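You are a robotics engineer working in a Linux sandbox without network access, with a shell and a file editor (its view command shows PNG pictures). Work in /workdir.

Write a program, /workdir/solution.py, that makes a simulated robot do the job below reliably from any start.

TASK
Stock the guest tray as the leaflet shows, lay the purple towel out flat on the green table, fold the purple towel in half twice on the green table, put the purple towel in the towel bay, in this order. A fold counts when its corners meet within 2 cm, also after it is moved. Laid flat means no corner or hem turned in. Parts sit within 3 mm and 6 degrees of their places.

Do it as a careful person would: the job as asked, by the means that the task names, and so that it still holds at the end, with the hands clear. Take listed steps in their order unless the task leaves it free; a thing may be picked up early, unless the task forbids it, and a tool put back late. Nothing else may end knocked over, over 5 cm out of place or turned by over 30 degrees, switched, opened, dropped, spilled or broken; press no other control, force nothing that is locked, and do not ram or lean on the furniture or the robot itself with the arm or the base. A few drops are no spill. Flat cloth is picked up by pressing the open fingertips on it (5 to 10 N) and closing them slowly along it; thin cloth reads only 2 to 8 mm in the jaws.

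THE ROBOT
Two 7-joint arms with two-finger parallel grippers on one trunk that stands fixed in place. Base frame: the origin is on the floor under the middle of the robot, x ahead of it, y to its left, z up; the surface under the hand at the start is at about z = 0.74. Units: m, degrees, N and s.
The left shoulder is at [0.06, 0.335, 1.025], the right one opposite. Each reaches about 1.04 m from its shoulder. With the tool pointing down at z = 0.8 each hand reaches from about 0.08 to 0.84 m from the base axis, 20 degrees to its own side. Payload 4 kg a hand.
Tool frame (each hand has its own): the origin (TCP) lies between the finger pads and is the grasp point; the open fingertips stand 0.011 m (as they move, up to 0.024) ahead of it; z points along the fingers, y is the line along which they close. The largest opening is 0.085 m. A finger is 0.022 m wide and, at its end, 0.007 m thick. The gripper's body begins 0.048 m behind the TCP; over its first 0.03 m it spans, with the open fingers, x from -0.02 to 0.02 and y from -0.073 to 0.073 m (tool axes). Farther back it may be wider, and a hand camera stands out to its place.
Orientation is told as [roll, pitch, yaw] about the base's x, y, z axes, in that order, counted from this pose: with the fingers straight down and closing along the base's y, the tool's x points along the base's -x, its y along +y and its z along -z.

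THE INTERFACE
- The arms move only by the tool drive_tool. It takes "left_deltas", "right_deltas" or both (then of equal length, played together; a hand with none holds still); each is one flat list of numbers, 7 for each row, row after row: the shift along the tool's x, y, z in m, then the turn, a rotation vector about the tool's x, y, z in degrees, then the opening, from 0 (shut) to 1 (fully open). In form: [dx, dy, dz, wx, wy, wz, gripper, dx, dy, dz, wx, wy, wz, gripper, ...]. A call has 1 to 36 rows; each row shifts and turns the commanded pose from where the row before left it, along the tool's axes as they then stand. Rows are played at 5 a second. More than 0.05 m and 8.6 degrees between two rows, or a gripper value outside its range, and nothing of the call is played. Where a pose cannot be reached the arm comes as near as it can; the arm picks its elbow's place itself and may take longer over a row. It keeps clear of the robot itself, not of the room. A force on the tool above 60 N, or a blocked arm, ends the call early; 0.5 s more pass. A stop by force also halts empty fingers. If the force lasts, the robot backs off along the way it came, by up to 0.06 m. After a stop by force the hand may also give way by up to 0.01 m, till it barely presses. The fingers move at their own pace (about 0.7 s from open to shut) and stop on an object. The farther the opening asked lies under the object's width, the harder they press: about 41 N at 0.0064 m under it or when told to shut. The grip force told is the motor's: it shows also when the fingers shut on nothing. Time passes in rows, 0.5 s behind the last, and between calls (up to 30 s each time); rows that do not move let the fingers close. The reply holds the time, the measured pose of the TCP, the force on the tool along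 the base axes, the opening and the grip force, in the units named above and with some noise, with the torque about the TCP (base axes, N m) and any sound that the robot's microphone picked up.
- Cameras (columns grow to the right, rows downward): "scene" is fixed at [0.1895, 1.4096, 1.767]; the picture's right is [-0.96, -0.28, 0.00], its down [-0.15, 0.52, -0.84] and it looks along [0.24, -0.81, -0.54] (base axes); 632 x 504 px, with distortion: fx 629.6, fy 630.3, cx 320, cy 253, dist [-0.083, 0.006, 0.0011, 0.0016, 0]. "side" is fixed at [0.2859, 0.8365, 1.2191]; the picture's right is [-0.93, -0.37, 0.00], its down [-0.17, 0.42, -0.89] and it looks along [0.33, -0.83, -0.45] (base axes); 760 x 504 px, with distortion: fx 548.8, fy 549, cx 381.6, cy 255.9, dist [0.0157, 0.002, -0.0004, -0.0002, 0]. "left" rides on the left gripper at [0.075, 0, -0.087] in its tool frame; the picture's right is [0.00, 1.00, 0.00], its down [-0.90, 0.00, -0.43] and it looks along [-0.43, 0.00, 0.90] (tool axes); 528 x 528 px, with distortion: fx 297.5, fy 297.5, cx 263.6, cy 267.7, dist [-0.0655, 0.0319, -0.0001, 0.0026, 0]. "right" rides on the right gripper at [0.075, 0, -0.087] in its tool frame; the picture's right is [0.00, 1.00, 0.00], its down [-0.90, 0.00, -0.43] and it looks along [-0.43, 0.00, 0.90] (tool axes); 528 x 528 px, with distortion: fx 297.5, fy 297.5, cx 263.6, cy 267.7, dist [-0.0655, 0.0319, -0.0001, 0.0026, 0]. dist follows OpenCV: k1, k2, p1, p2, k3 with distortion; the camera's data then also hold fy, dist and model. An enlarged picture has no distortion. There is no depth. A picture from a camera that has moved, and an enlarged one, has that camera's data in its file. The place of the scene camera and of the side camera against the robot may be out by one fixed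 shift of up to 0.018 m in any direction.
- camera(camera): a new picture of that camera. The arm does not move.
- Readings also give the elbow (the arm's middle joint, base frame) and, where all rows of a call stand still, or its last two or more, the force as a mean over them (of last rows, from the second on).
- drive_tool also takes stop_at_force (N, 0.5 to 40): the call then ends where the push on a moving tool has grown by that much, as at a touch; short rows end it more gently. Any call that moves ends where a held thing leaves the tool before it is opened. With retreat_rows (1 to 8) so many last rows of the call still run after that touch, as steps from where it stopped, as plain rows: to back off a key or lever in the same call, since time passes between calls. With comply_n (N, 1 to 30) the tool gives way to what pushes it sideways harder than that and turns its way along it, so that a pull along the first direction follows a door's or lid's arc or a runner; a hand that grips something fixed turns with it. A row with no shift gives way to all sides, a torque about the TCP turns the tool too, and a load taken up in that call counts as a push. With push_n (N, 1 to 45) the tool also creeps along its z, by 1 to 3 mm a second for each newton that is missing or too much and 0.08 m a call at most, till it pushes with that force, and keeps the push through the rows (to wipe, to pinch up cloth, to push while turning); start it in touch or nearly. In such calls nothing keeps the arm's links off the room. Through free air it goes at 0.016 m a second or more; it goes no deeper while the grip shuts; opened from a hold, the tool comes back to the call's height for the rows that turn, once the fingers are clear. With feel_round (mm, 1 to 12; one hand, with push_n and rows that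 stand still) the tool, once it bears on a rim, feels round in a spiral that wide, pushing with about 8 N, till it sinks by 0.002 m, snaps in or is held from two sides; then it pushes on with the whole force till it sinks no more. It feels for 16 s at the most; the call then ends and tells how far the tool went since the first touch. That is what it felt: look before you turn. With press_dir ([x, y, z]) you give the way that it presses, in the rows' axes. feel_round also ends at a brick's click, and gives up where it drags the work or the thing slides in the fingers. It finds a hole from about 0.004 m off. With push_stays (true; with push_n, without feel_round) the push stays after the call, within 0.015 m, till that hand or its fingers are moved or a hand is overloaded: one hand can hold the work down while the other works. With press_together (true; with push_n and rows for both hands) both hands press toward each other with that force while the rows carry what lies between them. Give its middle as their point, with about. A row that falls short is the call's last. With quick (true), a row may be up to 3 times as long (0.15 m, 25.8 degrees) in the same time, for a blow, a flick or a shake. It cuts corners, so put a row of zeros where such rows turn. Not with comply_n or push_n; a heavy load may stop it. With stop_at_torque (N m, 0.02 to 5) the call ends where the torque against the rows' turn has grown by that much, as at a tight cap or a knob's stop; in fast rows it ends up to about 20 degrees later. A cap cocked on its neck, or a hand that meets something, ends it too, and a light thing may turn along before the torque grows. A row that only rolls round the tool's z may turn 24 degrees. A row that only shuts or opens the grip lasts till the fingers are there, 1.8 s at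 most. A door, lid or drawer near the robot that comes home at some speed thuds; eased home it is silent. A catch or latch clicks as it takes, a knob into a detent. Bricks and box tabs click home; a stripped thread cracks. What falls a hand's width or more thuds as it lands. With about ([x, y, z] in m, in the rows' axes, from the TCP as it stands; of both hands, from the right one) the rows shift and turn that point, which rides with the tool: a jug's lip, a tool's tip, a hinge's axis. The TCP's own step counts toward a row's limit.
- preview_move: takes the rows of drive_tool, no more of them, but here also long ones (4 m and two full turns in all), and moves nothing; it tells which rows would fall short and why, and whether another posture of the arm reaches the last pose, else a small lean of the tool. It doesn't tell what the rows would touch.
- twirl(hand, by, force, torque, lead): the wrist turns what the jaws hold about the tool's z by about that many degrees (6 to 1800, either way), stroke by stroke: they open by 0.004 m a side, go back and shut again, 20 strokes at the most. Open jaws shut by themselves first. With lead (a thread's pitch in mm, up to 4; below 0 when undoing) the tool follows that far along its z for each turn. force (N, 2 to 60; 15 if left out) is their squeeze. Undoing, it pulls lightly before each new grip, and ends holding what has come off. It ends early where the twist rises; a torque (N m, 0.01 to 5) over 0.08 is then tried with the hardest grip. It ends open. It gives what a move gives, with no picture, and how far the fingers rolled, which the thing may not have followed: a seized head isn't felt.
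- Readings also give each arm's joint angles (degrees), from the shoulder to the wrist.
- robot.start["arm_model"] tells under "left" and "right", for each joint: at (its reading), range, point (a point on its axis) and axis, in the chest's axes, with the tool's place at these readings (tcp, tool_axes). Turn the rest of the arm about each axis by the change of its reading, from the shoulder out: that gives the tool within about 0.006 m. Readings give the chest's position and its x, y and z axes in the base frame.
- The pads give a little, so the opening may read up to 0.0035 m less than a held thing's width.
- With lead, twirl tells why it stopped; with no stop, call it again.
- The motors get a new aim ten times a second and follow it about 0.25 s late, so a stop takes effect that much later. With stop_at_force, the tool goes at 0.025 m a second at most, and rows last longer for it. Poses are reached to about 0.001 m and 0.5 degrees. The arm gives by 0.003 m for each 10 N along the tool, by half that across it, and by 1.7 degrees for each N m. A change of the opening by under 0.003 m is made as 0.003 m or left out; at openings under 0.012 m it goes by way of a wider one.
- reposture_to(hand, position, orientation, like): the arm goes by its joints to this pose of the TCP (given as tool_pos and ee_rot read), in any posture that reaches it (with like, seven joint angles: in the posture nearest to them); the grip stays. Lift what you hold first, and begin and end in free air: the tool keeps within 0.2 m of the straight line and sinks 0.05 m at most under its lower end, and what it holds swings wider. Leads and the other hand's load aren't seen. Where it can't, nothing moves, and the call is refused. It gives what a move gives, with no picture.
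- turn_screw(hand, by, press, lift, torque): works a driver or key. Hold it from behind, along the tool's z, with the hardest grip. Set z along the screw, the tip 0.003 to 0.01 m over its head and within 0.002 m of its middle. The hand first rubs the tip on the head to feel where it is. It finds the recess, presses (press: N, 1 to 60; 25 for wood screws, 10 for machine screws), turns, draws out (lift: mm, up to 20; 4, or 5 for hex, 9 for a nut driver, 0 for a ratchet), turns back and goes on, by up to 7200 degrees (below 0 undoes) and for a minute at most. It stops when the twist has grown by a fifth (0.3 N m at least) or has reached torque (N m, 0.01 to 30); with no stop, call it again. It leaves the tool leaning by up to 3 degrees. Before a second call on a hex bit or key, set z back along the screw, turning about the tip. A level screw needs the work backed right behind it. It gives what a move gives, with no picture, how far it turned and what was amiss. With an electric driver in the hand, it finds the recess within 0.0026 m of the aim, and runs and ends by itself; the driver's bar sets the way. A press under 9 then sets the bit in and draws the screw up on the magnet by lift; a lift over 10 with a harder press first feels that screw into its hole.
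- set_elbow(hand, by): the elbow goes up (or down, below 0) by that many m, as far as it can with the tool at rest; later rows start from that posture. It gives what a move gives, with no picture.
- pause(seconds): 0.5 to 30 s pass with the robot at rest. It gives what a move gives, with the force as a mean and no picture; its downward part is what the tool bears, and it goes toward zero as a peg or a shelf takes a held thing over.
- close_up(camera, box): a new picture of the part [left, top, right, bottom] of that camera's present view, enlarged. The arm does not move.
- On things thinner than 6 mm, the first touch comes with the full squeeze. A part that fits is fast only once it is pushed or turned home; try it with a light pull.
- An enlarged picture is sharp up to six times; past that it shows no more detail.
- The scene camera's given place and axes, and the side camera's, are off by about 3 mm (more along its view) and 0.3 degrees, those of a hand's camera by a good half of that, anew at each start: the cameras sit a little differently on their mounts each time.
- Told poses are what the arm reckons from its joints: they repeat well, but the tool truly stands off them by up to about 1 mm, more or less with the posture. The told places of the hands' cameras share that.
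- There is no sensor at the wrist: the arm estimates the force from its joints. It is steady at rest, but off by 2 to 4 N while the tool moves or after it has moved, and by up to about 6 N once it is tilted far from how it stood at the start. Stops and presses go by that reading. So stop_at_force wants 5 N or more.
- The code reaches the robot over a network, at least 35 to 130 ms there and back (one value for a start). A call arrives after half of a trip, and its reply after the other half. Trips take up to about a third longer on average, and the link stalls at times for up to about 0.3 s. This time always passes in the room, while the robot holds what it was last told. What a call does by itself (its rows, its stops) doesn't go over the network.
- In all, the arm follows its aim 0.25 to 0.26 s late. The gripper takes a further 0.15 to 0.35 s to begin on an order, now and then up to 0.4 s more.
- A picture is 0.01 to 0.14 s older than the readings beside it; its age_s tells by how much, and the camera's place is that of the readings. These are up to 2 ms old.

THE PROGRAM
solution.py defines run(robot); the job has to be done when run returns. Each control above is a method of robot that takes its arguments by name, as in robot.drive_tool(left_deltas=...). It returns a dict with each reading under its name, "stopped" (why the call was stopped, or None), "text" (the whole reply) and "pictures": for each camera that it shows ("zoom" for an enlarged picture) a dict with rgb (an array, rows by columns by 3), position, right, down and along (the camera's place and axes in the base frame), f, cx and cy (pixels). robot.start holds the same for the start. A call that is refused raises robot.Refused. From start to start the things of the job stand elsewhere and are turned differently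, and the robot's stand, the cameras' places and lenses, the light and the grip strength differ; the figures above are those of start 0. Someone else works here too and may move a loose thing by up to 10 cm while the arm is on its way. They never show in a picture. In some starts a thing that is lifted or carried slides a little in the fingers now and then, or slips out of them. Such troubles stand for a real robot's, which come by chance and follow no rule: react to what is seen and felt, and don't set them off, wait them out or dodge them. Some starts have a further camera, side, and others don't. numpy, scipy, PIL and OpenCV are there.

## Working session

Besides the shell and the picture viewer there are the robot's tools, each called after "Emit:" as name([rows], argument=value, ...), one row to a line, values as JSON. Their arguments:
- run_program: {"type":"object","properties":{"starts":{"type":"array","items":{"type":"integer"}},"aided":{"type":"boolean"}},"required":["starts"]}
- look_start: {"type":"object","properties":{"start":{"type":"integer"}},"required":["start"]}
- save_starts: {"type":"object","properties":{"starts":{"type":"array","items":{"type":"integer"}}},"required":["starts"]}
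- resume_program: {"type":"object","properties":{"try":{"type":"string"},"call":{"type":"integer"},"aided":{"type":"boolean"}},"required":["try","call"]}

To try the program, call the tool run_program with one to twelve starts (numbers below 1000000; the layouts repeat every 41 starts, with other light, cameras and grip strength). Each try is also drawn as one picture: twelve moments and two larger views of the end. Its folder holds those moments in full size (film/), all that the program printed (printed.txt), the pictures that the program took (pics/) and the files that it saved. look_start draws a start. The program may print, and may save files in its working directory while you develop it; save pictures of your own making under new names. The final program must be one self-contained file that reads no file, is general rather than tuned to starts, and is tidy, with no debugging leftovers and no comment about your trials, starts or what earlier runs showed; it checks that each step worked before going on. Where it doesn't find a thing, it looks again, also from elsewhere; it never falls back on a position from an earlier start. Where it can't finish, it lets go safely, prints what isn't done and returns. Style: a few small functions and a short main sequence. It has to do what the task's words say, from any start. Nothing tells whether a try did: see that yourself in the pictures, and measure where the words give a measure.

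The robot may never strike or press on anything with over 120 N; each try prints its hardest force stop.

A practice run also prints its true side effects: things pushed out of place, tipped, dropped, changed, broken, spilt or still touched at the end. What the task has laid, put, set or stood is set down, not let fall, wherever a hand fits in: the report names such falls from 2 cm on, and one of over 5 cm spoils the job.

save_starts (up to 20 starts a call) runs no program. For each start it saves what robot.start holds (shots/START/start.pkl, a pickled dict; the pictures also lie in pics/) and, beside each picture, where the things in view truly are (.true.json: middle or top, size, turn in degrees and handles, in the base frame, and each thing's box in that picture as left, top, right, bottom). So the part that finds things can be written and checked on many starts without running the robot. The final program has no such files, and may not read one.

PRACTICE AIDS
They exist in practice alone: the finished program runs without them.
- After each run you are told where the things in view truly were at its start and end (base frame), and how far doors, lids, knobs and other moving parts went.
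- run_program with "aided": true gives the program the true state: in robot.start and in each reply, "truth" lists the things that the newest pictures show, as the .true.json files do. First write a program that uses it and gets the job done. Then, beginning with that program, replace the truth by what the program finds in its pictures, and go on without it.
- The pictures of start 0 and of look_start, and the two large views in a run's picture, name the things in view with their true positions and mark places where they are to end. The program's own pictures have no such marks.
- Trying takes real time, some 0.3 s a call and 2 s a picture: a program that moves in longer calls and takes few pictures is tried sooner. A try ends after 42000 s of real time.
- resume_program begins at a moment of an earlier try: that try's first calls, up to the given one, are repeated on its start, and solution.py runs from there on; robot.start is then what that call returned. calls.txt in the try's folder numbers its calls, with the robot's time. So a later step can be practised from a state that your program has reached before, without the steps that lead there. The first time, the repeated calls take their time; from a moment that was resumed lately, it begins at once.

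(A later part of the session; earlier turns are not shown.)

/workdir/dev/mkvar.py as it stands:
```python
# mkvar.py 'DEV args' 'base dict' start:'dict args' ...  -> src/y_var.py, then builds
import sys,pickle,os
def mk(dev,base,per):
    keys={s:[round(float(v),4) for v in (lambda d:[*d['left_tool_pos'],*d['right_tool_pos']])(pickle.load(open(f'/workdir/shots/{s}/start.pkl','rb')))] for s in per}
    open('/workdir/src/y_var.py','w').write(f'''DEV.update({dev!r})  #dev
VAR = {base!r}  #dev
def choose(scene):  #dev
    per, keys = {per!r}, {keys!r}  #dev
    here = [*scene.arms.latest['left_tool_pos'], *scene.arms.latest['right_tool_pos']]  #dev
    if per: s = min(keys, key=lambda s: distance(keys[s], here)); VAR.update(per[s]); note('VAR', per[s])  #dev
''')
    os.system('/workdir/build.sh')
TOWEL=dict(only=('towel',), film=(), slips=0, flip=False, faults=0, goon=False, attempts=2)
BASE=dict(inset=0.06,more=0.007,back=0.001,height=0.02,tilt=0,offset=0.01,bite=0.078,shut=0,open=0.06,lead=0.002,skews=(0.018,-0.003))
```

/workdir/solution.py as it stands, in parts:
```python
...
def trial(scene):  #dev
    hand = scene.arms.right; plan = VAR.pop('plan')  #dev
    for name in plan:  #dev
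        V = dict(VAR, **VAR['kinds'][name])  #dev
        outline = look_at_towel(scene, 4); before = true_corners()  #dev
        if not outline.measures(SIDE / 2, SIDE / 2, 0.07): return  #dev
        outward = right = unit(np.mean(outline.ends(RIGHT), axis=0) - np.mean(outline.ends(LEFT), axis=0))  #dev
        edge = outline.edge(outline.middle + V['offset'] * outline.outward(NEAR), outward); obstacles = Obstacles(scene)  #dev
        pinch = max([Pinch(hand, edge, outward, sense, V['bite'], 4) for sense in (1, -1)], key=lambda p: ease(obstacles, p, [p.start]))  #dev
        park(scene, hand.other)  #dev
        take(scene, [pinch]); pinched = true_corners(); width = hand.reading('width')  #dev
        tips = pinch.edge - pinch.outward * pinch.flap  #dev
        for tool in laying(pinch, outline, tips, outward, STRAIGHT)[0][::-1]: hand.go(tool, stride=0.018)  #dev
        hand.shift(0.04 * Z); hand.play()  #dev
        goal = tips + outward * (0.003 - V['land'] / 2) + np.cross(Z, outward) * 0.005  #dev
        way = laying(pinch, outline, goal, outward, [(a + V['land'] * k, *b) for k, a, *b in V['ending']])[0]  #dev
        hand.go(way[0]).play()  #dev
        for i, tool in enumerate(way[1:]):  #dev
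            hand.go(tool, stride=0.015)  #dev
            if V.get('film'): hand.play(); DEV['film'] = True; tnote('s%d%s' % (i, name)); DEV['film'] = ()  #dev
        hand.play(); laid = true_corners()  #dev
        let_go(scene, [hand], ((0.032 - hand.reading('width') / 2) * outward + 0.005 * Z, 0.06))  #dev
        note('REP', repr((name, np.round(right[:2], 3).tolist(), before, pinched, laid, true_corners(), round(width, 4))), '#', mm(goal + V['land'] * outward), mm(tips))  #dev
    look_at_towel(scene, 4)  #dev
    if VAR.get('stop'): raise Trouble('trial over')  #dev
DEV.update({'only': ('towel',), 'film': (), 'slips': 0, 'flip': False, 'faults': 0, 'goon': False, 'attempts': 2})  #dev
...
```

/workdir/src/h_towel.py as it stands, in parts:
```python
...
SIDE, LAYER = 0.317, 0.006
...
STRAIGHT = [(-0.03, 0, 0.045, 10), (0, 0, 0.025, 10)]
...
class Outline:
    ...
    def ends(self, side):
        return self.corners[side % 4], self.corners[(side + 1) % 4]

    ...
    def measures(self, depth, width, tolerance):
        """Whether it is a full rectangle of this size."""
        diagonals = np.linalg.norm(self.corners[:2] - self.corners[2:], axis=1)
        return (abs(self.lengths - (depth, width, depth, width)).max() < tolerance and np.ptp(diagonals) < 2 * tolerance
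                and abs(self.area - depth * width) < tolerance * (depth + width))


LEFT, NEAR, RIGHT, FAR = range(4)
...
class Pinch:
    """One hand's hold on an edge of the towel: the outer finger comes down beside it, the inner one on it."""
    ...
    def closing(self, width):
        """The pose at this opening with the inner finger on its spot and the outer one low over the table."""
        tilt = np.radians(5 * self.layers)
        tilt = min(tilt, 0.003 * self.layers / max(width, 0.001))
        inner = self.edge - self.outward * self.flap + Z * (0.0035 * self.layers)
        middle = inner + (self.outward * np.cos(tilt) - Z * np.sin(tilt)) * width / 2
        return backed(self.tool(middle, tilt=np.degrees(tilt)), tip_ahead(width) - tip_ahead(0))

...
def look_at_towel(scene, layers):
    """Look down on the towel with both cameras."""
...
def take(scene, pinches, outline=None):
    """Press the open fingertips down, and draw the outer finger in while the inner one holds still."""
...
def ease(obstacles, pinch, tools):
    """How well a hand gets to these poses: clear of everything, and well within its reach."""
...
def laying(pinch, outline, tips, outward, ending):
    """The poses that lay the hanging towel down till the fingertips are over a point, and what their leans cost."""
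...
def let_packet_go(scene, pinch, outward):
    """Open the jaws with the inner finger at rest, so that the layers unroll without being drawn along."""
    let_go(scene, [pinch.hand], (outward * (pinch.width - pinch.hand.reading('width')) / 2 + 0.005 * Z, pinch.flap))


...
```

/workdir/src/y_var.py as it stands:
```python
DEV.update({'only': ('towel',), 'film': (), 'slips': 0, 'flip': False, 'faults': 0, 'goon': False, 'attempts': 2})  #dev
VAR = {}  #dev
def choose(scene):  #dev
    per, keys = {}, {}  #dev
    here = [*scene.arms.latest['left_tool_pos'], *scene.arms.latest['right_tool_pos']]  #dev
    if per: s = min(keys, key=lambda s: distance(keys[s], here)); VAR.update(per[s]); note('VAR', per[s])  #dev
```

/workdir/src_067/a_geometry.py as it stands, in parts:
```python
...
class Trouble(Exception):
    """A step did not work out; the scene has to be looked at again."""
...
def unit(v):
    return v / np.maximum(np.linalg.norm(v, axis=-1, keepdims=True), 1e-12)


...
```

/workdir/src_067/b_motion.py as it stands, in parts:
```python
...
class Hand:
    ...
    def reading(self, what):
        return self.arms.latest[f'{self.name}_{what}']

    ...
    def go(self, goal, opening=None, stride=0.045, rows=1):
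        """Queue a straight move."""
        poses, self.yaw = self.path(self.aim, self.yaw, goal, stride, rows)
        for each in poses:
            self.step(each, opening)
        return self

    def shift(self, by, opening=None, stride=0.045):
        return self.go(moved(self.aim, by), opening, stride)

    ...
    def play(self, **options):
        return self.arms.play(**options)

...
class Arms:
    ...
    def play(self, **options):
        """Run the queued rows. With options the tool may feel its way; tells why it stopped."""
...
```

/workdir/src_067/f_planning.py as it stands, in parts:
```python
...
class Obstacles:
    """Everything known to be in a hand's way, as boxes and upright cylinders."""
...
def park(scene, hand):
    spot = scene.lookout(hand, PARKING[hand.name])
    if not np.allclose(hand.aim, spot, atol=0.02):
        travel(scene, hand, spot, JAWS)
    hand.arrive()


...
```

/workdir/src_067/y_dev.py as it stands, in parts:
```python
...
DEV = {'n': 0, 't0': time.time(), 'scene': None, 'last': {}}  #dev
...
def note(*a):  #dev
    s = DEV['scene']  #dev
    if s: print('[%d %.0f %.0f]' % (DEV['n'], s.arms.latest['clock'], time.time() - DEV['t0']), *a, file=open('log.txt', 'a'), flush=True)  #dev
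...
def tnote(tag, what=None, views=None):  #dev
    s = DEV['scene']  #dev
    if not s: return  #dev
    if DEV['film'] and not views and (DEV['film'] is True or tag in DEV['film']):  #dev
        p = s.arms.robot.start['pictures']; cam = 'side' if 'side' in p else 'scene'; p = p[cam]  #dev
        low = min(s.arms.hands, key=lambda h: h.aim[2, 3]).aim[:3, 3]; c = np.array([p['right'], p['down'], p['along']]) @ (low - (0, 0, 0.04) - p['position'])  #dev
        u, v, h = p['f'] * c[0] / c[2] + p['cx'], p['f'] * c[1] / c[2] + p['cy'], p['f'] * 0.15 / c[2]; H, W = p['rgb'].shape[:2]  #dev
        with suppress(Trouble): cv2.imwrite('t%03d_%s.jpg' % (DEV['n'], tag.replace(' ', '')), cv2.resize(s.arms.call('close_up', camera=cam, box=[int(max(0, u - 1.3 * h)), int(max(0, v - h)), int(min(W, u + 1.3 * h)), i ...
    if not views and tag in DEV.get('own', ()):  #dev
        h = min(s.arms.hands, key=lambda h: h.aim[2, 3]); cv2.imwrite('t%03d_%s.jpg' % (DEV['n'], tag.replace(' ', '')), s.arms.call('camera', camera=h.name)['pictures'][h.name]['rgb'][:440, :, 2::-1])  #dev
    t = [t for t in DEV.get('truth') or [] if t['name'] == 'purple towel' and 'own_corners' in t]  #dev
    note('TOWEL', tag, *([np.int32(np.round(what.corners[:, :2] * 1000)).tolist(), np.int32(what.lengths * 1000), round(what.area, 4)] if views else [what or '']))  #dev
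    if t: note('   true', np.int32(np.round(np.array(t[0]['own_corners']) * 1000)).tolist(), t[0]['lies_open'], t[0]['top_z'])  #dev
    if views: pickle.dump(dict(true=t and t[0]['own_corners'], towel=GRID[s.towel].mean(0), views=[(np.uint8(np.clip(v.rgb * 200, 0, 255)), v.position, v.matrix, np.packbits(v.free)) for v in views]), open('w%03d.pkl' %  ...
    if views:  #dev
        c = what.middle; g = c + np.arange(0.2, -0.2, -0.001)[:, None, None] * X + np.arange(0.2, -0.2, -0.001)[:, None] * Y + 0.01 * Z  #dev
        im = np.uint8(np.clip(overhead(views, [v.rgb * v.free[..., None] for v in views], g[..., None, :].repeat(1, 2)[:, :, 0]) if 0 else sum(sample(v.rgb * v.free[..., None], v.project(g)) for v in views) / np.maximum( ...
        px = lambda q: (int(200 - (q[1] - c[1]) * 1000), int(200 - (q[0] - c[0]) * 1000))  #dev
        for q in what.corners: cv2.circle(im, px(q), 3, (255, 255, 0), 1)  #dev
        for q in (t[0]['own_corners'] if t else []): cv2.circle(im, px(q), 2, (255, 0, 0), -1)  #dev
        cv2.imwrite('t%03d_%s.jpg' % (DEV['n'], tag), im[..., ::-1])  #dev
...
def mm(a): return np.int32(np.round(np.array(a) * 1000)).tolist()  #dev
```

```bash
cd /workdir
cat > src/y_trial.py <<'E'
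def true_corners():  #dev
    return mm([t for t in DEV.get('truth') or [] if t['name'] == 'purple towel' and 'own_corners' in t][0]['own_corners'])  #dev
def trial(scene):  #dev
    plan = VAR.pop('plan')  #dev
    for name in plan:  #dev
        V = dict(VAR, **VAR['kinds'][name])  #dev
        outline = look_at_towel(scene, 4); before = true_corners()  #dev
        if not outline.measures(SIDE / 2, SIDE / 2, 0.07): return  #dev
        right = unit(np.mean(outline.ends(RIGHT), axis=0) - np.mean(outline.ends(LEFT), axis=0))  #dev
        outward = unit(np.mean(outline.ends(NEAR), axis=0) - np.mean(outline.ends(FAR), axis=0))  #dev
        edge = outline.edge(outline.middle + V['offset'] * right, outward); obstacles = Obstacles(scene)  #dev
        pinch = max([Pinch(hand, edge, outward, sense, V['bite'], 4) for sense in (1, -1) for hand in [scene.arms.left]], key=lambda p: ease(obstacles, p, [p.start, p.closing(0)]))  #dev
        hand = pinch.hand; park(scene, hand.other)  #dev
        take(scene, [pinch]); pinched = true_corners(); width = hand.reading('width')  #dev
        if V.get('film'): DEV['film'] = True; tnote('p%s' % name); DEV['film'] = ()  #dev
        tips = pinch.edge - pinch.outward * pinch.flap  #dev
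        for tool in laying(pinch, outline, tips, outward, STRAIGHT)[0][::-1]: hand.go(tool, stride=0.018)  #dev
        hand.shift(0.04 * Z); hand.play()  #dev
        goal = tips - outward * 0.003  #dev
        way = laying(pinch, outline, goal, outward, V['ending'])[0]  #dev
        hand.go(way[0]).play()  #dev
        for i, tool in enumerate(way[1:]):  #dev
            hand.go(tool, stride=0.015)  #dev
            if V.get('film') and i in (0, 1, 3): hand.play(); DEV['film'] = True; tnote('s%d%s' % (i, name)); DEV['film'] = ()  #dev
        hand.play(); laid = true_corners()  #dev
        let_packet_go(scene, pinch, outward)  #dev
        note('REP', repr((name, np.round(right[:2], 3).tolist(), before, pinched, laid, true_corners(), round(width, 4))), '#', mm(goal), mm(tips))  #dev
    look_at_towel(scene, 4)  #dev
    if VAR.get('stop'): raise Trouble('trial over')  #dev
E
cat dev/rp.py; cd dev; cat > e69.py <<'E'
from mkvar import *
M=[(-0.055,-0.018,0.045,10),(-0.005,-0.018,0.025,-25),(0,0.005,0.025,-25)]
L=[(-0.045,0,0.045,10),(0,0,0.025,-25)]
S=[(-0.045,0,0.045,10),(0,0,0.025,5)]
kinds=dict(m=dict(ending=M),l=dict(ending=L),s=dict(ending=S),c=dict(ending=L,offset=0.005),o=dict(ending=L,offset=0.04,bite=0.06))
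P={0:'lsmc',5:'mlos',2:'socl',21:'olsm',14:'clmo',38:'lmso',32:'sclm'}
mk(dict(TOWEL,attempts=1),dict(offset=0.024,bite=0.064,kinds=kinds,stop=True),{s:dict(plan=list(p),film=s in(0,5)) for s,p in P.items()})
E
python3 e69.py; grep -n "PARKING\b.*=\|^APART" ../src/*.py
```

```text
# repeats of the stow on the table: change of A,B,D relative to C (near, open end)
from tx import *
import collections
K=collections.defaultdict(list); verbose='-v' in sys.argv
for run in [a for a in sys.argv[1:] if a[0]!='-']:
  for d in sorted(glob.glob(f'/workdir/runs/{run}_start*')):
    for i,l in enumerate(re.findall(r'REP (.*)',open(d+'/log.txt').read())):
        name,o,b,p,la,a,w=eval(l); o=np.array(o); b,p,la,a=[np.array(x,float) for x in (b,p,la,a)]
        K[name].append((d.split('/')[-1].replace('_start','_')+'.%d'%i,rel(b,o),rel(a,o),a[:,2]-740,w,rel(p,o),rel(la,o)))
for name,v in sorted(K.items()):
    ch=np.array([x[2]-x[1] for x in v]); c=ch-ch.mean(1,keepdims=True); dev=c-c.mean(0)
    print('##',name,len(v),'mean',s(ch.mean(0)),'| sd of corners near',np.round(np.sqrt((dev**2).sum(0)/max(len(v)-1,1))[:,0],1),'out',np.round(np.sqrt((dev**2).sum(0)/max(len(v)-1,1))[:,1],1),'rms %.1f'%np.sqrt((c**2).mean()))
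    if verbose:
        for x in v: print('  ',x[0].ljust(9),s(x[1]),'| change',s(x[2]-x[1]),'| z',np.int32(x[3]).tolist(),'w%2d'%(x[4]*1000),'[%2d>%2d]'%(worst(x[1])[1],worst(x[2])[1]))
2157 solution.py
../src/e_scene.py:68:PARKING = {'left': (0.45, 0.38), 'right': (0.48, -0.52)}
../src/f_planning.py:6:APART = 0.21  # how far a working hand keeps from the parked one
../src/f_planning.py:254:    worth[(room < 0.035) | (GRID[..., 1] > PARKING['left'][1] - APART - 0.02)] = -1
```

Emit:
run_program(starts=[0,5,2,21,14,38,32], aided=true)

```text
start 0: the program ran to its end; ended at 218 s after 120 calls; force stops 0; side effects: none; picture: runs/069_start0/film.png
truly, at the start (base frame, m): guest tray middle [0.596, -0.404, 0.753], turned 20.0 degrees; green rinsing cup middle [0.565, 0.404, 0.784], turned -92.0 degrees; green cup lid middle [0.408, 0.394, 0.761], turned 3.0 degrees; shampoo bottle middle [0.641, 0.286, 0.79], turned -92.0 degrees; body wash bottle middle [0.571, 0.289, 0.79], turned -92.0 degrees; white soap dish middle [0.366, 0.254, 0.755], turned 50.0 degrees; yellow soap bar middle [0.492, 0.306, 0.759], turned -92.0 degrees; toothbrush box middle [0.651, 0.421, 0.827], turned -92.0 degrees; toothbrush box middle [0.649, 0.361, 0.827], turned -92.0 degrees; purple towel middle [0.604, 0.005, 0.754], its own corners [[0.731, 0.129, 0.743], [0.484, 0.175, 0.744], [0.489, -0.117, 0.743], [0.687, -0.168, 0.758]], 62% lying open; green table top [0.72, 0.0, 0.74], turned -90.0 degrees; towel bay top [0.619, -0.47, 0.745], turned 20.0 degrees; grey parts board middle [0.529, 0.35, 0.753], turned -92.0 degrees; leaflet middle [0.874, 0.087, 0.873], turned -105.0 degrees
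truly, at the end (base frame, m): guest tray middle [0.596, -0.404, 0.753], turned 20.0 degrees; green rinsing cup middle [0.565, 0.404, 0.784], turned -92.0 degrees; green cup lid middle [0.408, 0.394, 0.761], turned 3.0 degrees; shampoo bottle middle [0.641, 0.286, 0.79], turned -92.0 degrees; body wash bottle middle [0.571, 0.289, 0.79], turned -92.0 degrees; white soap dish middle [0.366, 0.254, 0.755], turned 50.0 degrees; yellow soap bar middle [0.492, 0.306, 0.759], turned -92.0 degrees; toothbrush box middle [0.651, 0.421, 0.827], turned -92.0 degrees; toothbrush box middle [0.649, 0.361, 0.827], turned -92.0 degrees; purple towel middle [0.45, -0.049, 0.754], its own corners [[0.377, -0.128, 0.754], [0.383, -0.117, 0.772], [0.35, -0.107, 0.759], [0.374, -0.121, 0.752]], 28% lying open; green table top [0.72, 0.0, 0.74], turned -90.0 degrees; towel bay top [0.619, -0.47, 0.745], turned 20.0 degrees; grey parts board middle [0.529, 0.35, 0.753], turned -92.0 degrees
Trouble: trial over
Stopped (too many attempts). Not done: put the towel in the bay

start 5: the program ran to its end; ended at 214 s after 120 calls; force stops 0; side effects: none; picture: runs/069_start5/film.png
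truly, at the start (base frame, m): guest tray middle [0.642, -0.515, 0.753], turned 14.0 degrees; green rinsing cup middle [0.568, 0.348, 0.784], turned -94.0 degrees; green cup lid middle [0.478, 0.355, 0.761], turned -94.0 degrees; shampoo bottle middle [0.639, 0.227, 0.79], turned -94.0 degrees; body wash bottle middle [0.569, 0.233, 0.79], turned -94.0 degrees; white soap dish middle [0.376, 0.197, 0.755], turned 112.0 degrees; yellow soap bar middle [0.491, 0.253, 0.759], turned -94.0 degrees; toothbrush box middle [0.654, 0.362, 0.827], turned -94.0 degrees; toothbrush box middle [0.65, 0.302, 0.827], turned -94.0 degrees; purple towel middle [0.581, -0.08, 0.754], its own corners [[0.712, 0.039, 0.743], [0.466, 0.093, 0.744], [0.463, -0.199, 0.743], [0.659, -0.255, 0.758]], 63% lying open; green table top [0.72, -0.05, 0.74], turned -90.0 degrees; towel bay top [0.659, -0.583, 0.745], turned 14.0 degrees; grey parts board middle [0.529, 0.296, 0.753], turned -94.0 degrees
truly, at the end (base frame, m): guest tray middle [0.642, -0.515, 0.753], turned 14.0 degrees; green rinsing cup middle [0.568, 0.348, 0.784], turned -94.0 degrees; green cup lid middle [0.478, 0.355, 0.761], turned -94.0 degrees; shampoo bottle middle [0.639, 0.227, 0.79], turned -94.0 degrees; body wash bottle middle [0.569, 0.233, 0.79], turned -94.0 degrees; white soap dish middle [0.376, 0.197, 0.755], turned 112.0 degrees; yellow soap bar middle [0.491, 0.253, 0.759], turned -94.0 degrees; toothbrush box middle [0.654, 0.362, 0.827], turned -94.0 degrees; toothbrush box middle [0.65, 0.302, 0.827], turned -94.0 degrees; purple towel middle [0.453, -0.163, 0.759], its own corners [[0.382, -0.23, 0.749], [0.392, -0.231, 0.759], [0.365, -0.205, 0.743], [0.368, -0.215, 0.744]], 23% lying open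; green table top [0.72, -0.05, 0.74], turned -90.0 degrees; towel bay top [0.659, -0.583, 0.745], turned 14.0 degrees; grey parts board middle [0.529, 0.296, 0.753], turned -94.0 degrees
truly, parts that move: brown carton front bottom flap turns from 90 (shut) to 0 (open) degrees: 0 at the start, 0 to 0 on the way, 0 at the end
Trouble: trial over
Stopped (too many attempts). Not done: put the towel in the bay

start 2: the program ran to its end; ended at 242 s after 108 calls; force stops 0; side effects: none; picture: runs/069_start2/film.png
truly, at the start (base frame, m): guest tray middle [0.523, -0.495, 0.753], turned -97.0 degrees; green rinsing cup middle [0.317, 0.295, 0.784], turned -155.0 degrees; green cup lid middle [0.405, 0.251, 0.761], turned -93.0 degrees; shampoo bottle middle [0.569, 0.128, 0.79], turned -93.0 degrees; body wash bottle middle [0.499, 0.132, 0.79], turned -93.0 degrees; white soap dish middle [0.34, 0.154, 0.756], turned -93.0 degrees; yellow soap bar middle [0.42, 0.15, 0.759], turned -93.0 degrees; toothbrush box middle [0.58, 0.263, 0.827], turned -93.0 degrees; toothbrush box middle [0.578, 0.203, 0.827], turned -93.0 degrees; purple towel middle [0.531, -0.154, 0.754], its own corners [[0.681, -0.061, 0.743], [0.449, 0.036, 0.744], [0.393, -0.25, 0.743], [0.577, -0.341, 0.758]], 63% lying open; green table top [0.67, -0.15, 0.74], turned -90.0 degrees; towel bay top [0.453, -0.487, 0.745], turned -97.0 degrees; grey parts board middle [0.457, 0.194, 0.753], turned -93.0 degrees
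truly, at the end (base frame, m): guest tray middle [0.523, -0.495, 0.753], turned -97.0 degrees; green rinsing cup middle [0.317, 0.295, 0.784], turned -155.0 degrees; green cup lid middle [0.405, 0.251, 0.761], turned -93.0 degrees; shampoo bottle middle [0.569, 0.128, 0.79], turned -93.0 degrees; body wash bottle middle [0.499, 0.132, 0.79], turned -93.0 degrees; white soap dish middle [0.34, 0.154, 0.756], turned -93.0 degrees; yellow soap bar middle [0.42, 0.15, 0.759], turned -93.0 degrees; toothbrush box middle [0.58, 0.263, 0.827], turned -93.0 degrees; toothbrush box middle [0.578, 0.203, 0.827], turned -93.0 degrees; purple towel middle [0.405, -0.211, 0.755], its own corners [[0.324, -0.281, 0.762], [0.315, -0.265, 0.768], [0.322, -0.278, 0.753], [0.323, -0.268, 0.759]], 26% lying open; green table top [0.67, -0.15, 0.74], turned -90.0 degrees; towel bay top [0.453, -0.487, 0.745], turned -97.0 degrees; grey parts board middle [0.457, 0.194, 0.753], turned -93.0 degrees
Trouble: trial over
Stopped (too many attempts). Not done: put the towel in the bay

start 21: the program ran to its end; ended at 213 s after 99 calls; force stops 0; side effects: none; picture: runs/069_start21/film.png
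truly, at the start (base frame, m): guest tray middle [0.656, -0.427, 0.753], turned -40.0 degrees; green rinsing cup middle [0.609, 0.399, 0.784], turned -94.0 degrees; green cup lid middle [0.519, 0.405, 0.761], turned -94.0 degrees; shampoo bottle middle [0.441, 0.27, 0.79], turned 14.0 degrees; body wash bottle middle [0.454, 0.411, 0.79], turned 168.0 degrees; white soap dish middle [0.404, 0.348, 0.754], turned 180.0 degrees; yellow soap bar middle [0.533, 0.304, 0.759], turned -94.0 degrees; toothbrush box middle [0.695, 0.414, 0.827], turned -94.0 degrees; toothbrush box middle [0.692, 0.354, 0.827], turned -94.0 degrees; purple towel middle [0.626, 0.025, 0.754], its own corners [[0.754, 0.147, 0.743], [0.508, 0.196, 0.744], [0.51, -0.095, 0.743], [0.707, -0.148, 0.758]], 63% lying open; green table top [0.77, 0.0, 0.74], turned -90.0 degrees; towel bay top [0.611, -0.48, 0.745], turned -40.0 degrees; grey parts board middle [0.571, 0.346, 0.753], turned -94.0 degrees
truly, at the end (base frame, m): guest tray middle [0.656, -0.427, 0.753], turned -40.0 degrees; green rinsing cup middle [0.609, 0.399, 0.784], turned -94.0 degrees; green cup lid middle [0.519, 0.405, 0.761], turned -94.0 degrees; shampoo bottle middle [0.441, 0.27, 0.79], turned 14.0 degrees; body wash bottle middle [0.454, 0.411, 0.79], turned 168.0 degrees; white soap dish middle [0.404, 0.348, 0.754], turned 180.0 degrees; yellow soap bar middle [0.533, 0.304, 0.759], turned -94.0 degrees; toothbrush box middle [0.695, 0.414, 0.827], turned -94.0 degrees; toothbrush box middle [0.692, 0.354, 0.827], turned -94.0 degrees; purple towel middle [0.483, -0.068, 0.754], its own corners [[0.412, -0.145, 0.746], [0.417, -0.141, 0.759], [0.375, -0.11, 0.745], [0.409, -0.14, 0.743]], 28% lying open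; green table top [0.77, 0.0, 0.74], turned -90.0 degrees; towel bay top [0.611, -0.48, 0.745], turned -40.0 degrees; grey parts board middle [0.571, 0.346, 0.753], turned -94.0 degrees
truly, parts that move: brown carton front bottom flap turns from 90 (shut) to 0 (open) degrees: 0 at the start, 0 to 0 on the way, 0 at the end
Trouble: trial over
Stopped (too many attempts). Not done: put the towel in the bay

start 14: the program ran to its end; ended at 219 s after 99 calls; force stops 0; side effects: none; picture: runs/069_start14/film.png
truly, at the start (base frame, m): guest tray middle [0.658, -0.42, 0.753], turned -7.0 degrees; green rinsing cup middle [0.596, 0.429, 0.784], turned -94.0 degrees; green cup lid middle [0.506, 0.435, 0.761], turned -94.0 degrees; shampoo bottle middle [0.423, 0.468, 0.79], turned -126.0 degrees; body wash bottle middle [0.597, 0.313, 0.79], turned -94.0 degrees; white soap dish middle [0.412, 0.344, 0.756], turned -172.0 degrees; yellow soap bar middle [0.518, 0.334, 0.759], turned -94.0 degrees; toothbrush box middle [0.682, 0.442, 0.827], turned -94.0 degrees; toothbrush box middle [0.677, 0.382, 0.827], turned -94.0 degrees; purple towel middle [0.626, 0.077, 0.754], its own corners [[0.759, 0.194, 0.743], [0.515, 0.253, 0.744], [0.505, -0.039, 0.743], [0.7, -0.099, 0.758]], 63% lying open; green table top [0.77, 0.05, 0.74], turned -90.0 degrees; towel bay top [0.649, -0.489, 0.745], turned -7.0 degrees; grey parts board middle [0.557, 0.376, 0.753], turned -94.0 degrees
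truly, at the end (base frame, m): guest tray middle [0.658, -0.42, 0.753], turned -7.0 degrees; green rinsing cup middle [0.596, 0.429, 0.784], turned -94.0 degrees; green cup lid middle [0.506, 0.435, 0.761], turned -94.0 degrees; shampoo bottle middle [0.423, 0.468, 0.79], turned -126.0 degrees; body wash bottle middle [0.597, 0.313, 0.79], turned -94.0 degrees; white soap dish middle [0.412, 0.344, 0.756], turned -172.0 degrees; yellow soap bar middle [0.518, 0.334, 0.759], turned -94.0 degrees; toothbrush box middle [0.682, 0.442, 0.827], turned -94.0 degrees; toothbrush box middle [0.677, 0.382, 0.827], turned -94.0 degrees; purple towel middle [0.499, -0.08, 0.755], its own corners [[0.421, -0.146, 0.759], [0.43, -0.141, 0.771], [0.399, -0.129, 0.763], [0.408, -0.137, 0.763]], 28% lying open; green table top [0.77, 0.05, 0.74], turned -90.0 degrees; towel bay top [0.649, -0.489, 0.745], turned -7.0 degrees; grey parts board middle [0.557, 0.376, 0.753], turned -94.0 degrees
truly, parts that move: brown carton back bottom flap turns from 90 (shut) to 0 (open) degrees: 0 at the start, 0 to 0 on the way, 0 at the end; brown carton front bottom flap turns from 90 (shut) to 0 (open) degrees: 0 at the start, 0 to 0 on the way, 0 at the end; brown carton left bottom flap turns from 90 (shut) to 0 (open) degrees: 0 at the start, 0 to 0 on the way, 0 at the end
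Trouble: trial over
Stopped (too many attempts). Not done: put the towel in the bay

start 38: the program ran to its end; ended at 220 s after 105 calls; force stops 0; side effects: none; picture: runs/069_start38/film.png
truly, at the start (base frame, m): guest tray middle [0.478, -0.4, 0.753], turned -85.0 degrees; green rinsing cup middle [0.506, 0.326, 0.784], turned -90.0 degrees; green cup lid middle [0.416, 0.326, 0.761], turned -90.0 degrees; shampoo bottle middle [0.586, 0.211, 0.79], turned -90.0 degrees; body wash bottle middle [0.322, 0.388, 0.783], turned 103.0 degrees; white soap dish middle [0.327, 0.226, 0.756], turned 54.0 degrees; yellow soap bar middle [0.436, 0.226, 0.759], turned -90.0 degrees; toothbrush box middle [0.591, 0.346, 0.827], turned -90.0 degrees; toothbrush box middle [0.591, 0.286, 0.827], turned -90.0 degrees; purple towel middle [0.471, -0.061, 0.754], its own corners [[0.574, 0.082, 0.743], [0.323, 0.085, 0.744], [0.379, -0.202, 0.743], [0.583, -0.217, 0.758]], 62% lying open; green table top [0.67, -0.05, 0.74], turned -90.0 degrees; towel bay top [0.408, -0.406, 0.745], turned -85.0 degrees; grey parts board middle [0.471, 0.271, 0.753], turned -90.0 degrees; leaflet middle [0.808, -0.073, 0.873], turned -97.0 degrees
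truly, at the end (base frame, m): guest tray middle [0.478, -0.4, 0.753], turned -85.0 degrees; green rinsing cup middle [0.506, 0.326, 0.784], turned -90.0 degrees; green cup lid middle [0.416, 0.326, 0.761], turned -90.0 degrees; shampoo bottle middle [0.586, 0.211, 0.79], turned -90.0 degrees; body wash bottle middle [0.322, 0.388, 0.783], turned 103.0 degrees; white soap dish middle [0.327, 0.226, 0.756], turned 54.0 degrees; yellow soap bar middle [0.436, 0.226, 0.759], turned -90.0 degrees; toothbrush box middle [0.591, 0.346, 0.827], turned -90.0 degrees; toothbrush box middle [0.591, 0.286, 0.827], turned -90.0 degrees; purple towel middle [0.387, -0.123, 0.757], its own corners [[0.309, -0.198, 0.745], [0.315, -0.19, 0.765], [0.29, -0.161, 0.743], [0.301, -0.181, 0.746]], 26% lying open; green table top [0.67, -0.05, 0.74], turned -90.0 degrees; towel bay top [0.408, -0.406, 0.745], turned -85.0 degrees; grey parts board middle [0.471, 0.271, 0.753], turned -90.0 degrees
Trouble: trial over
Stopped (too many attempts). Not done: put the towel in the bay

start 32: the program ran to its end; ended at 240 s after 105 calls; force stops 0; side effects: none; picture: runs/069_start32/film.png
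truly, at the start (base frame, m): guest tray middle [0.493, -0.419, 0.753], turned 20.0 degrees; green rinsing cup middle [0.503, 0.411, 0.784], turned -99.0 degrees; green cup lid middle [0.337, 0.44, 0.761], turned 85.0 degrees; shampoo bottle middle [0.565, 0.286, 0.79], turned -99.0 degrees; body wash bottle middle [0.495, 0.296, 0.79], turned -99.0 degrees; white soap dish middle [0.306, 0.298, 0.756], turned -124.0 degrees; yellow soap bar middle [0.418, 0.323, 0.759], turned -99.0 degrees; toothbrush box middle [0.59, 0.419, 0.827], turned -99.0 degrees; toothbrush box middle [0.581, 0.359, 0.827], turned -99.0 degrees; purple towel middle [0.488, -0.018, 0.754], its own corners [[0.629, 0.089, 0.743], [0.389, 0.165, 0.744], [0.359, -0.125, 0.743], [0.55, -0.199, 0.758]], 62% lying open; green table top [0.67, 0.0, 0.74], turned -90.0 degrees; towel bay top [0.516, -0.485, 0.745], turned 20.0 degrees; grey parts board middle [0.46, 0.362, 0.753], turned -99.0 degrees; leaflet middle [0.825, -0.069, 0.873], turned -84.0 degrees
truly, at the end (base frame, m): guest tray middle [0.493, -0.419, 0.753], turned 20.0 degrees; green rinsing cup middle [0.503, 0.411, 0.784], turned -99.0 degrees; green cup lid middle [0.337, 0.44, 0.761], turned 85.0 degrees; shampoo bottle middle [0.565, 0.286, 0.79], turned -99.0 degrees; body wash bottle middle [0.495, 0.296, 0.79], turned -99.0 degrees; white soap dish middle [0.306, 0.298, 0.756], turned -124.0 degrees; yellow soap bar middle [0.418, 0.323, 0.759], turned -99.0 degrees; toothbrush box middle [0.59, 0.419, 0.827], turned -99.0 degrees; toothbrush box middle [0.581, 0.359, 0.827], turned -99.0 degrees; purple towel middle [0.38, -0.053, 0.755], its own corners [[0.333, -0.148, 0.754], [0.341, -0.144, 0.77], [0.311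, -0.138, 0.743], [0.31, -0.128, 0.758]], 27% lying open; green table top [0.67, 0.0, 0.74], turned -90.0 degrees; towel bay top [0.516, -0.485, 0.745], turned 20.0 degrees; grey parts board middle [0.46, 0.362, 0.753], turned -99.0 degrees
Trouble: trial over
Stopped (too many attempts). Not done: put the towel in the bay
```

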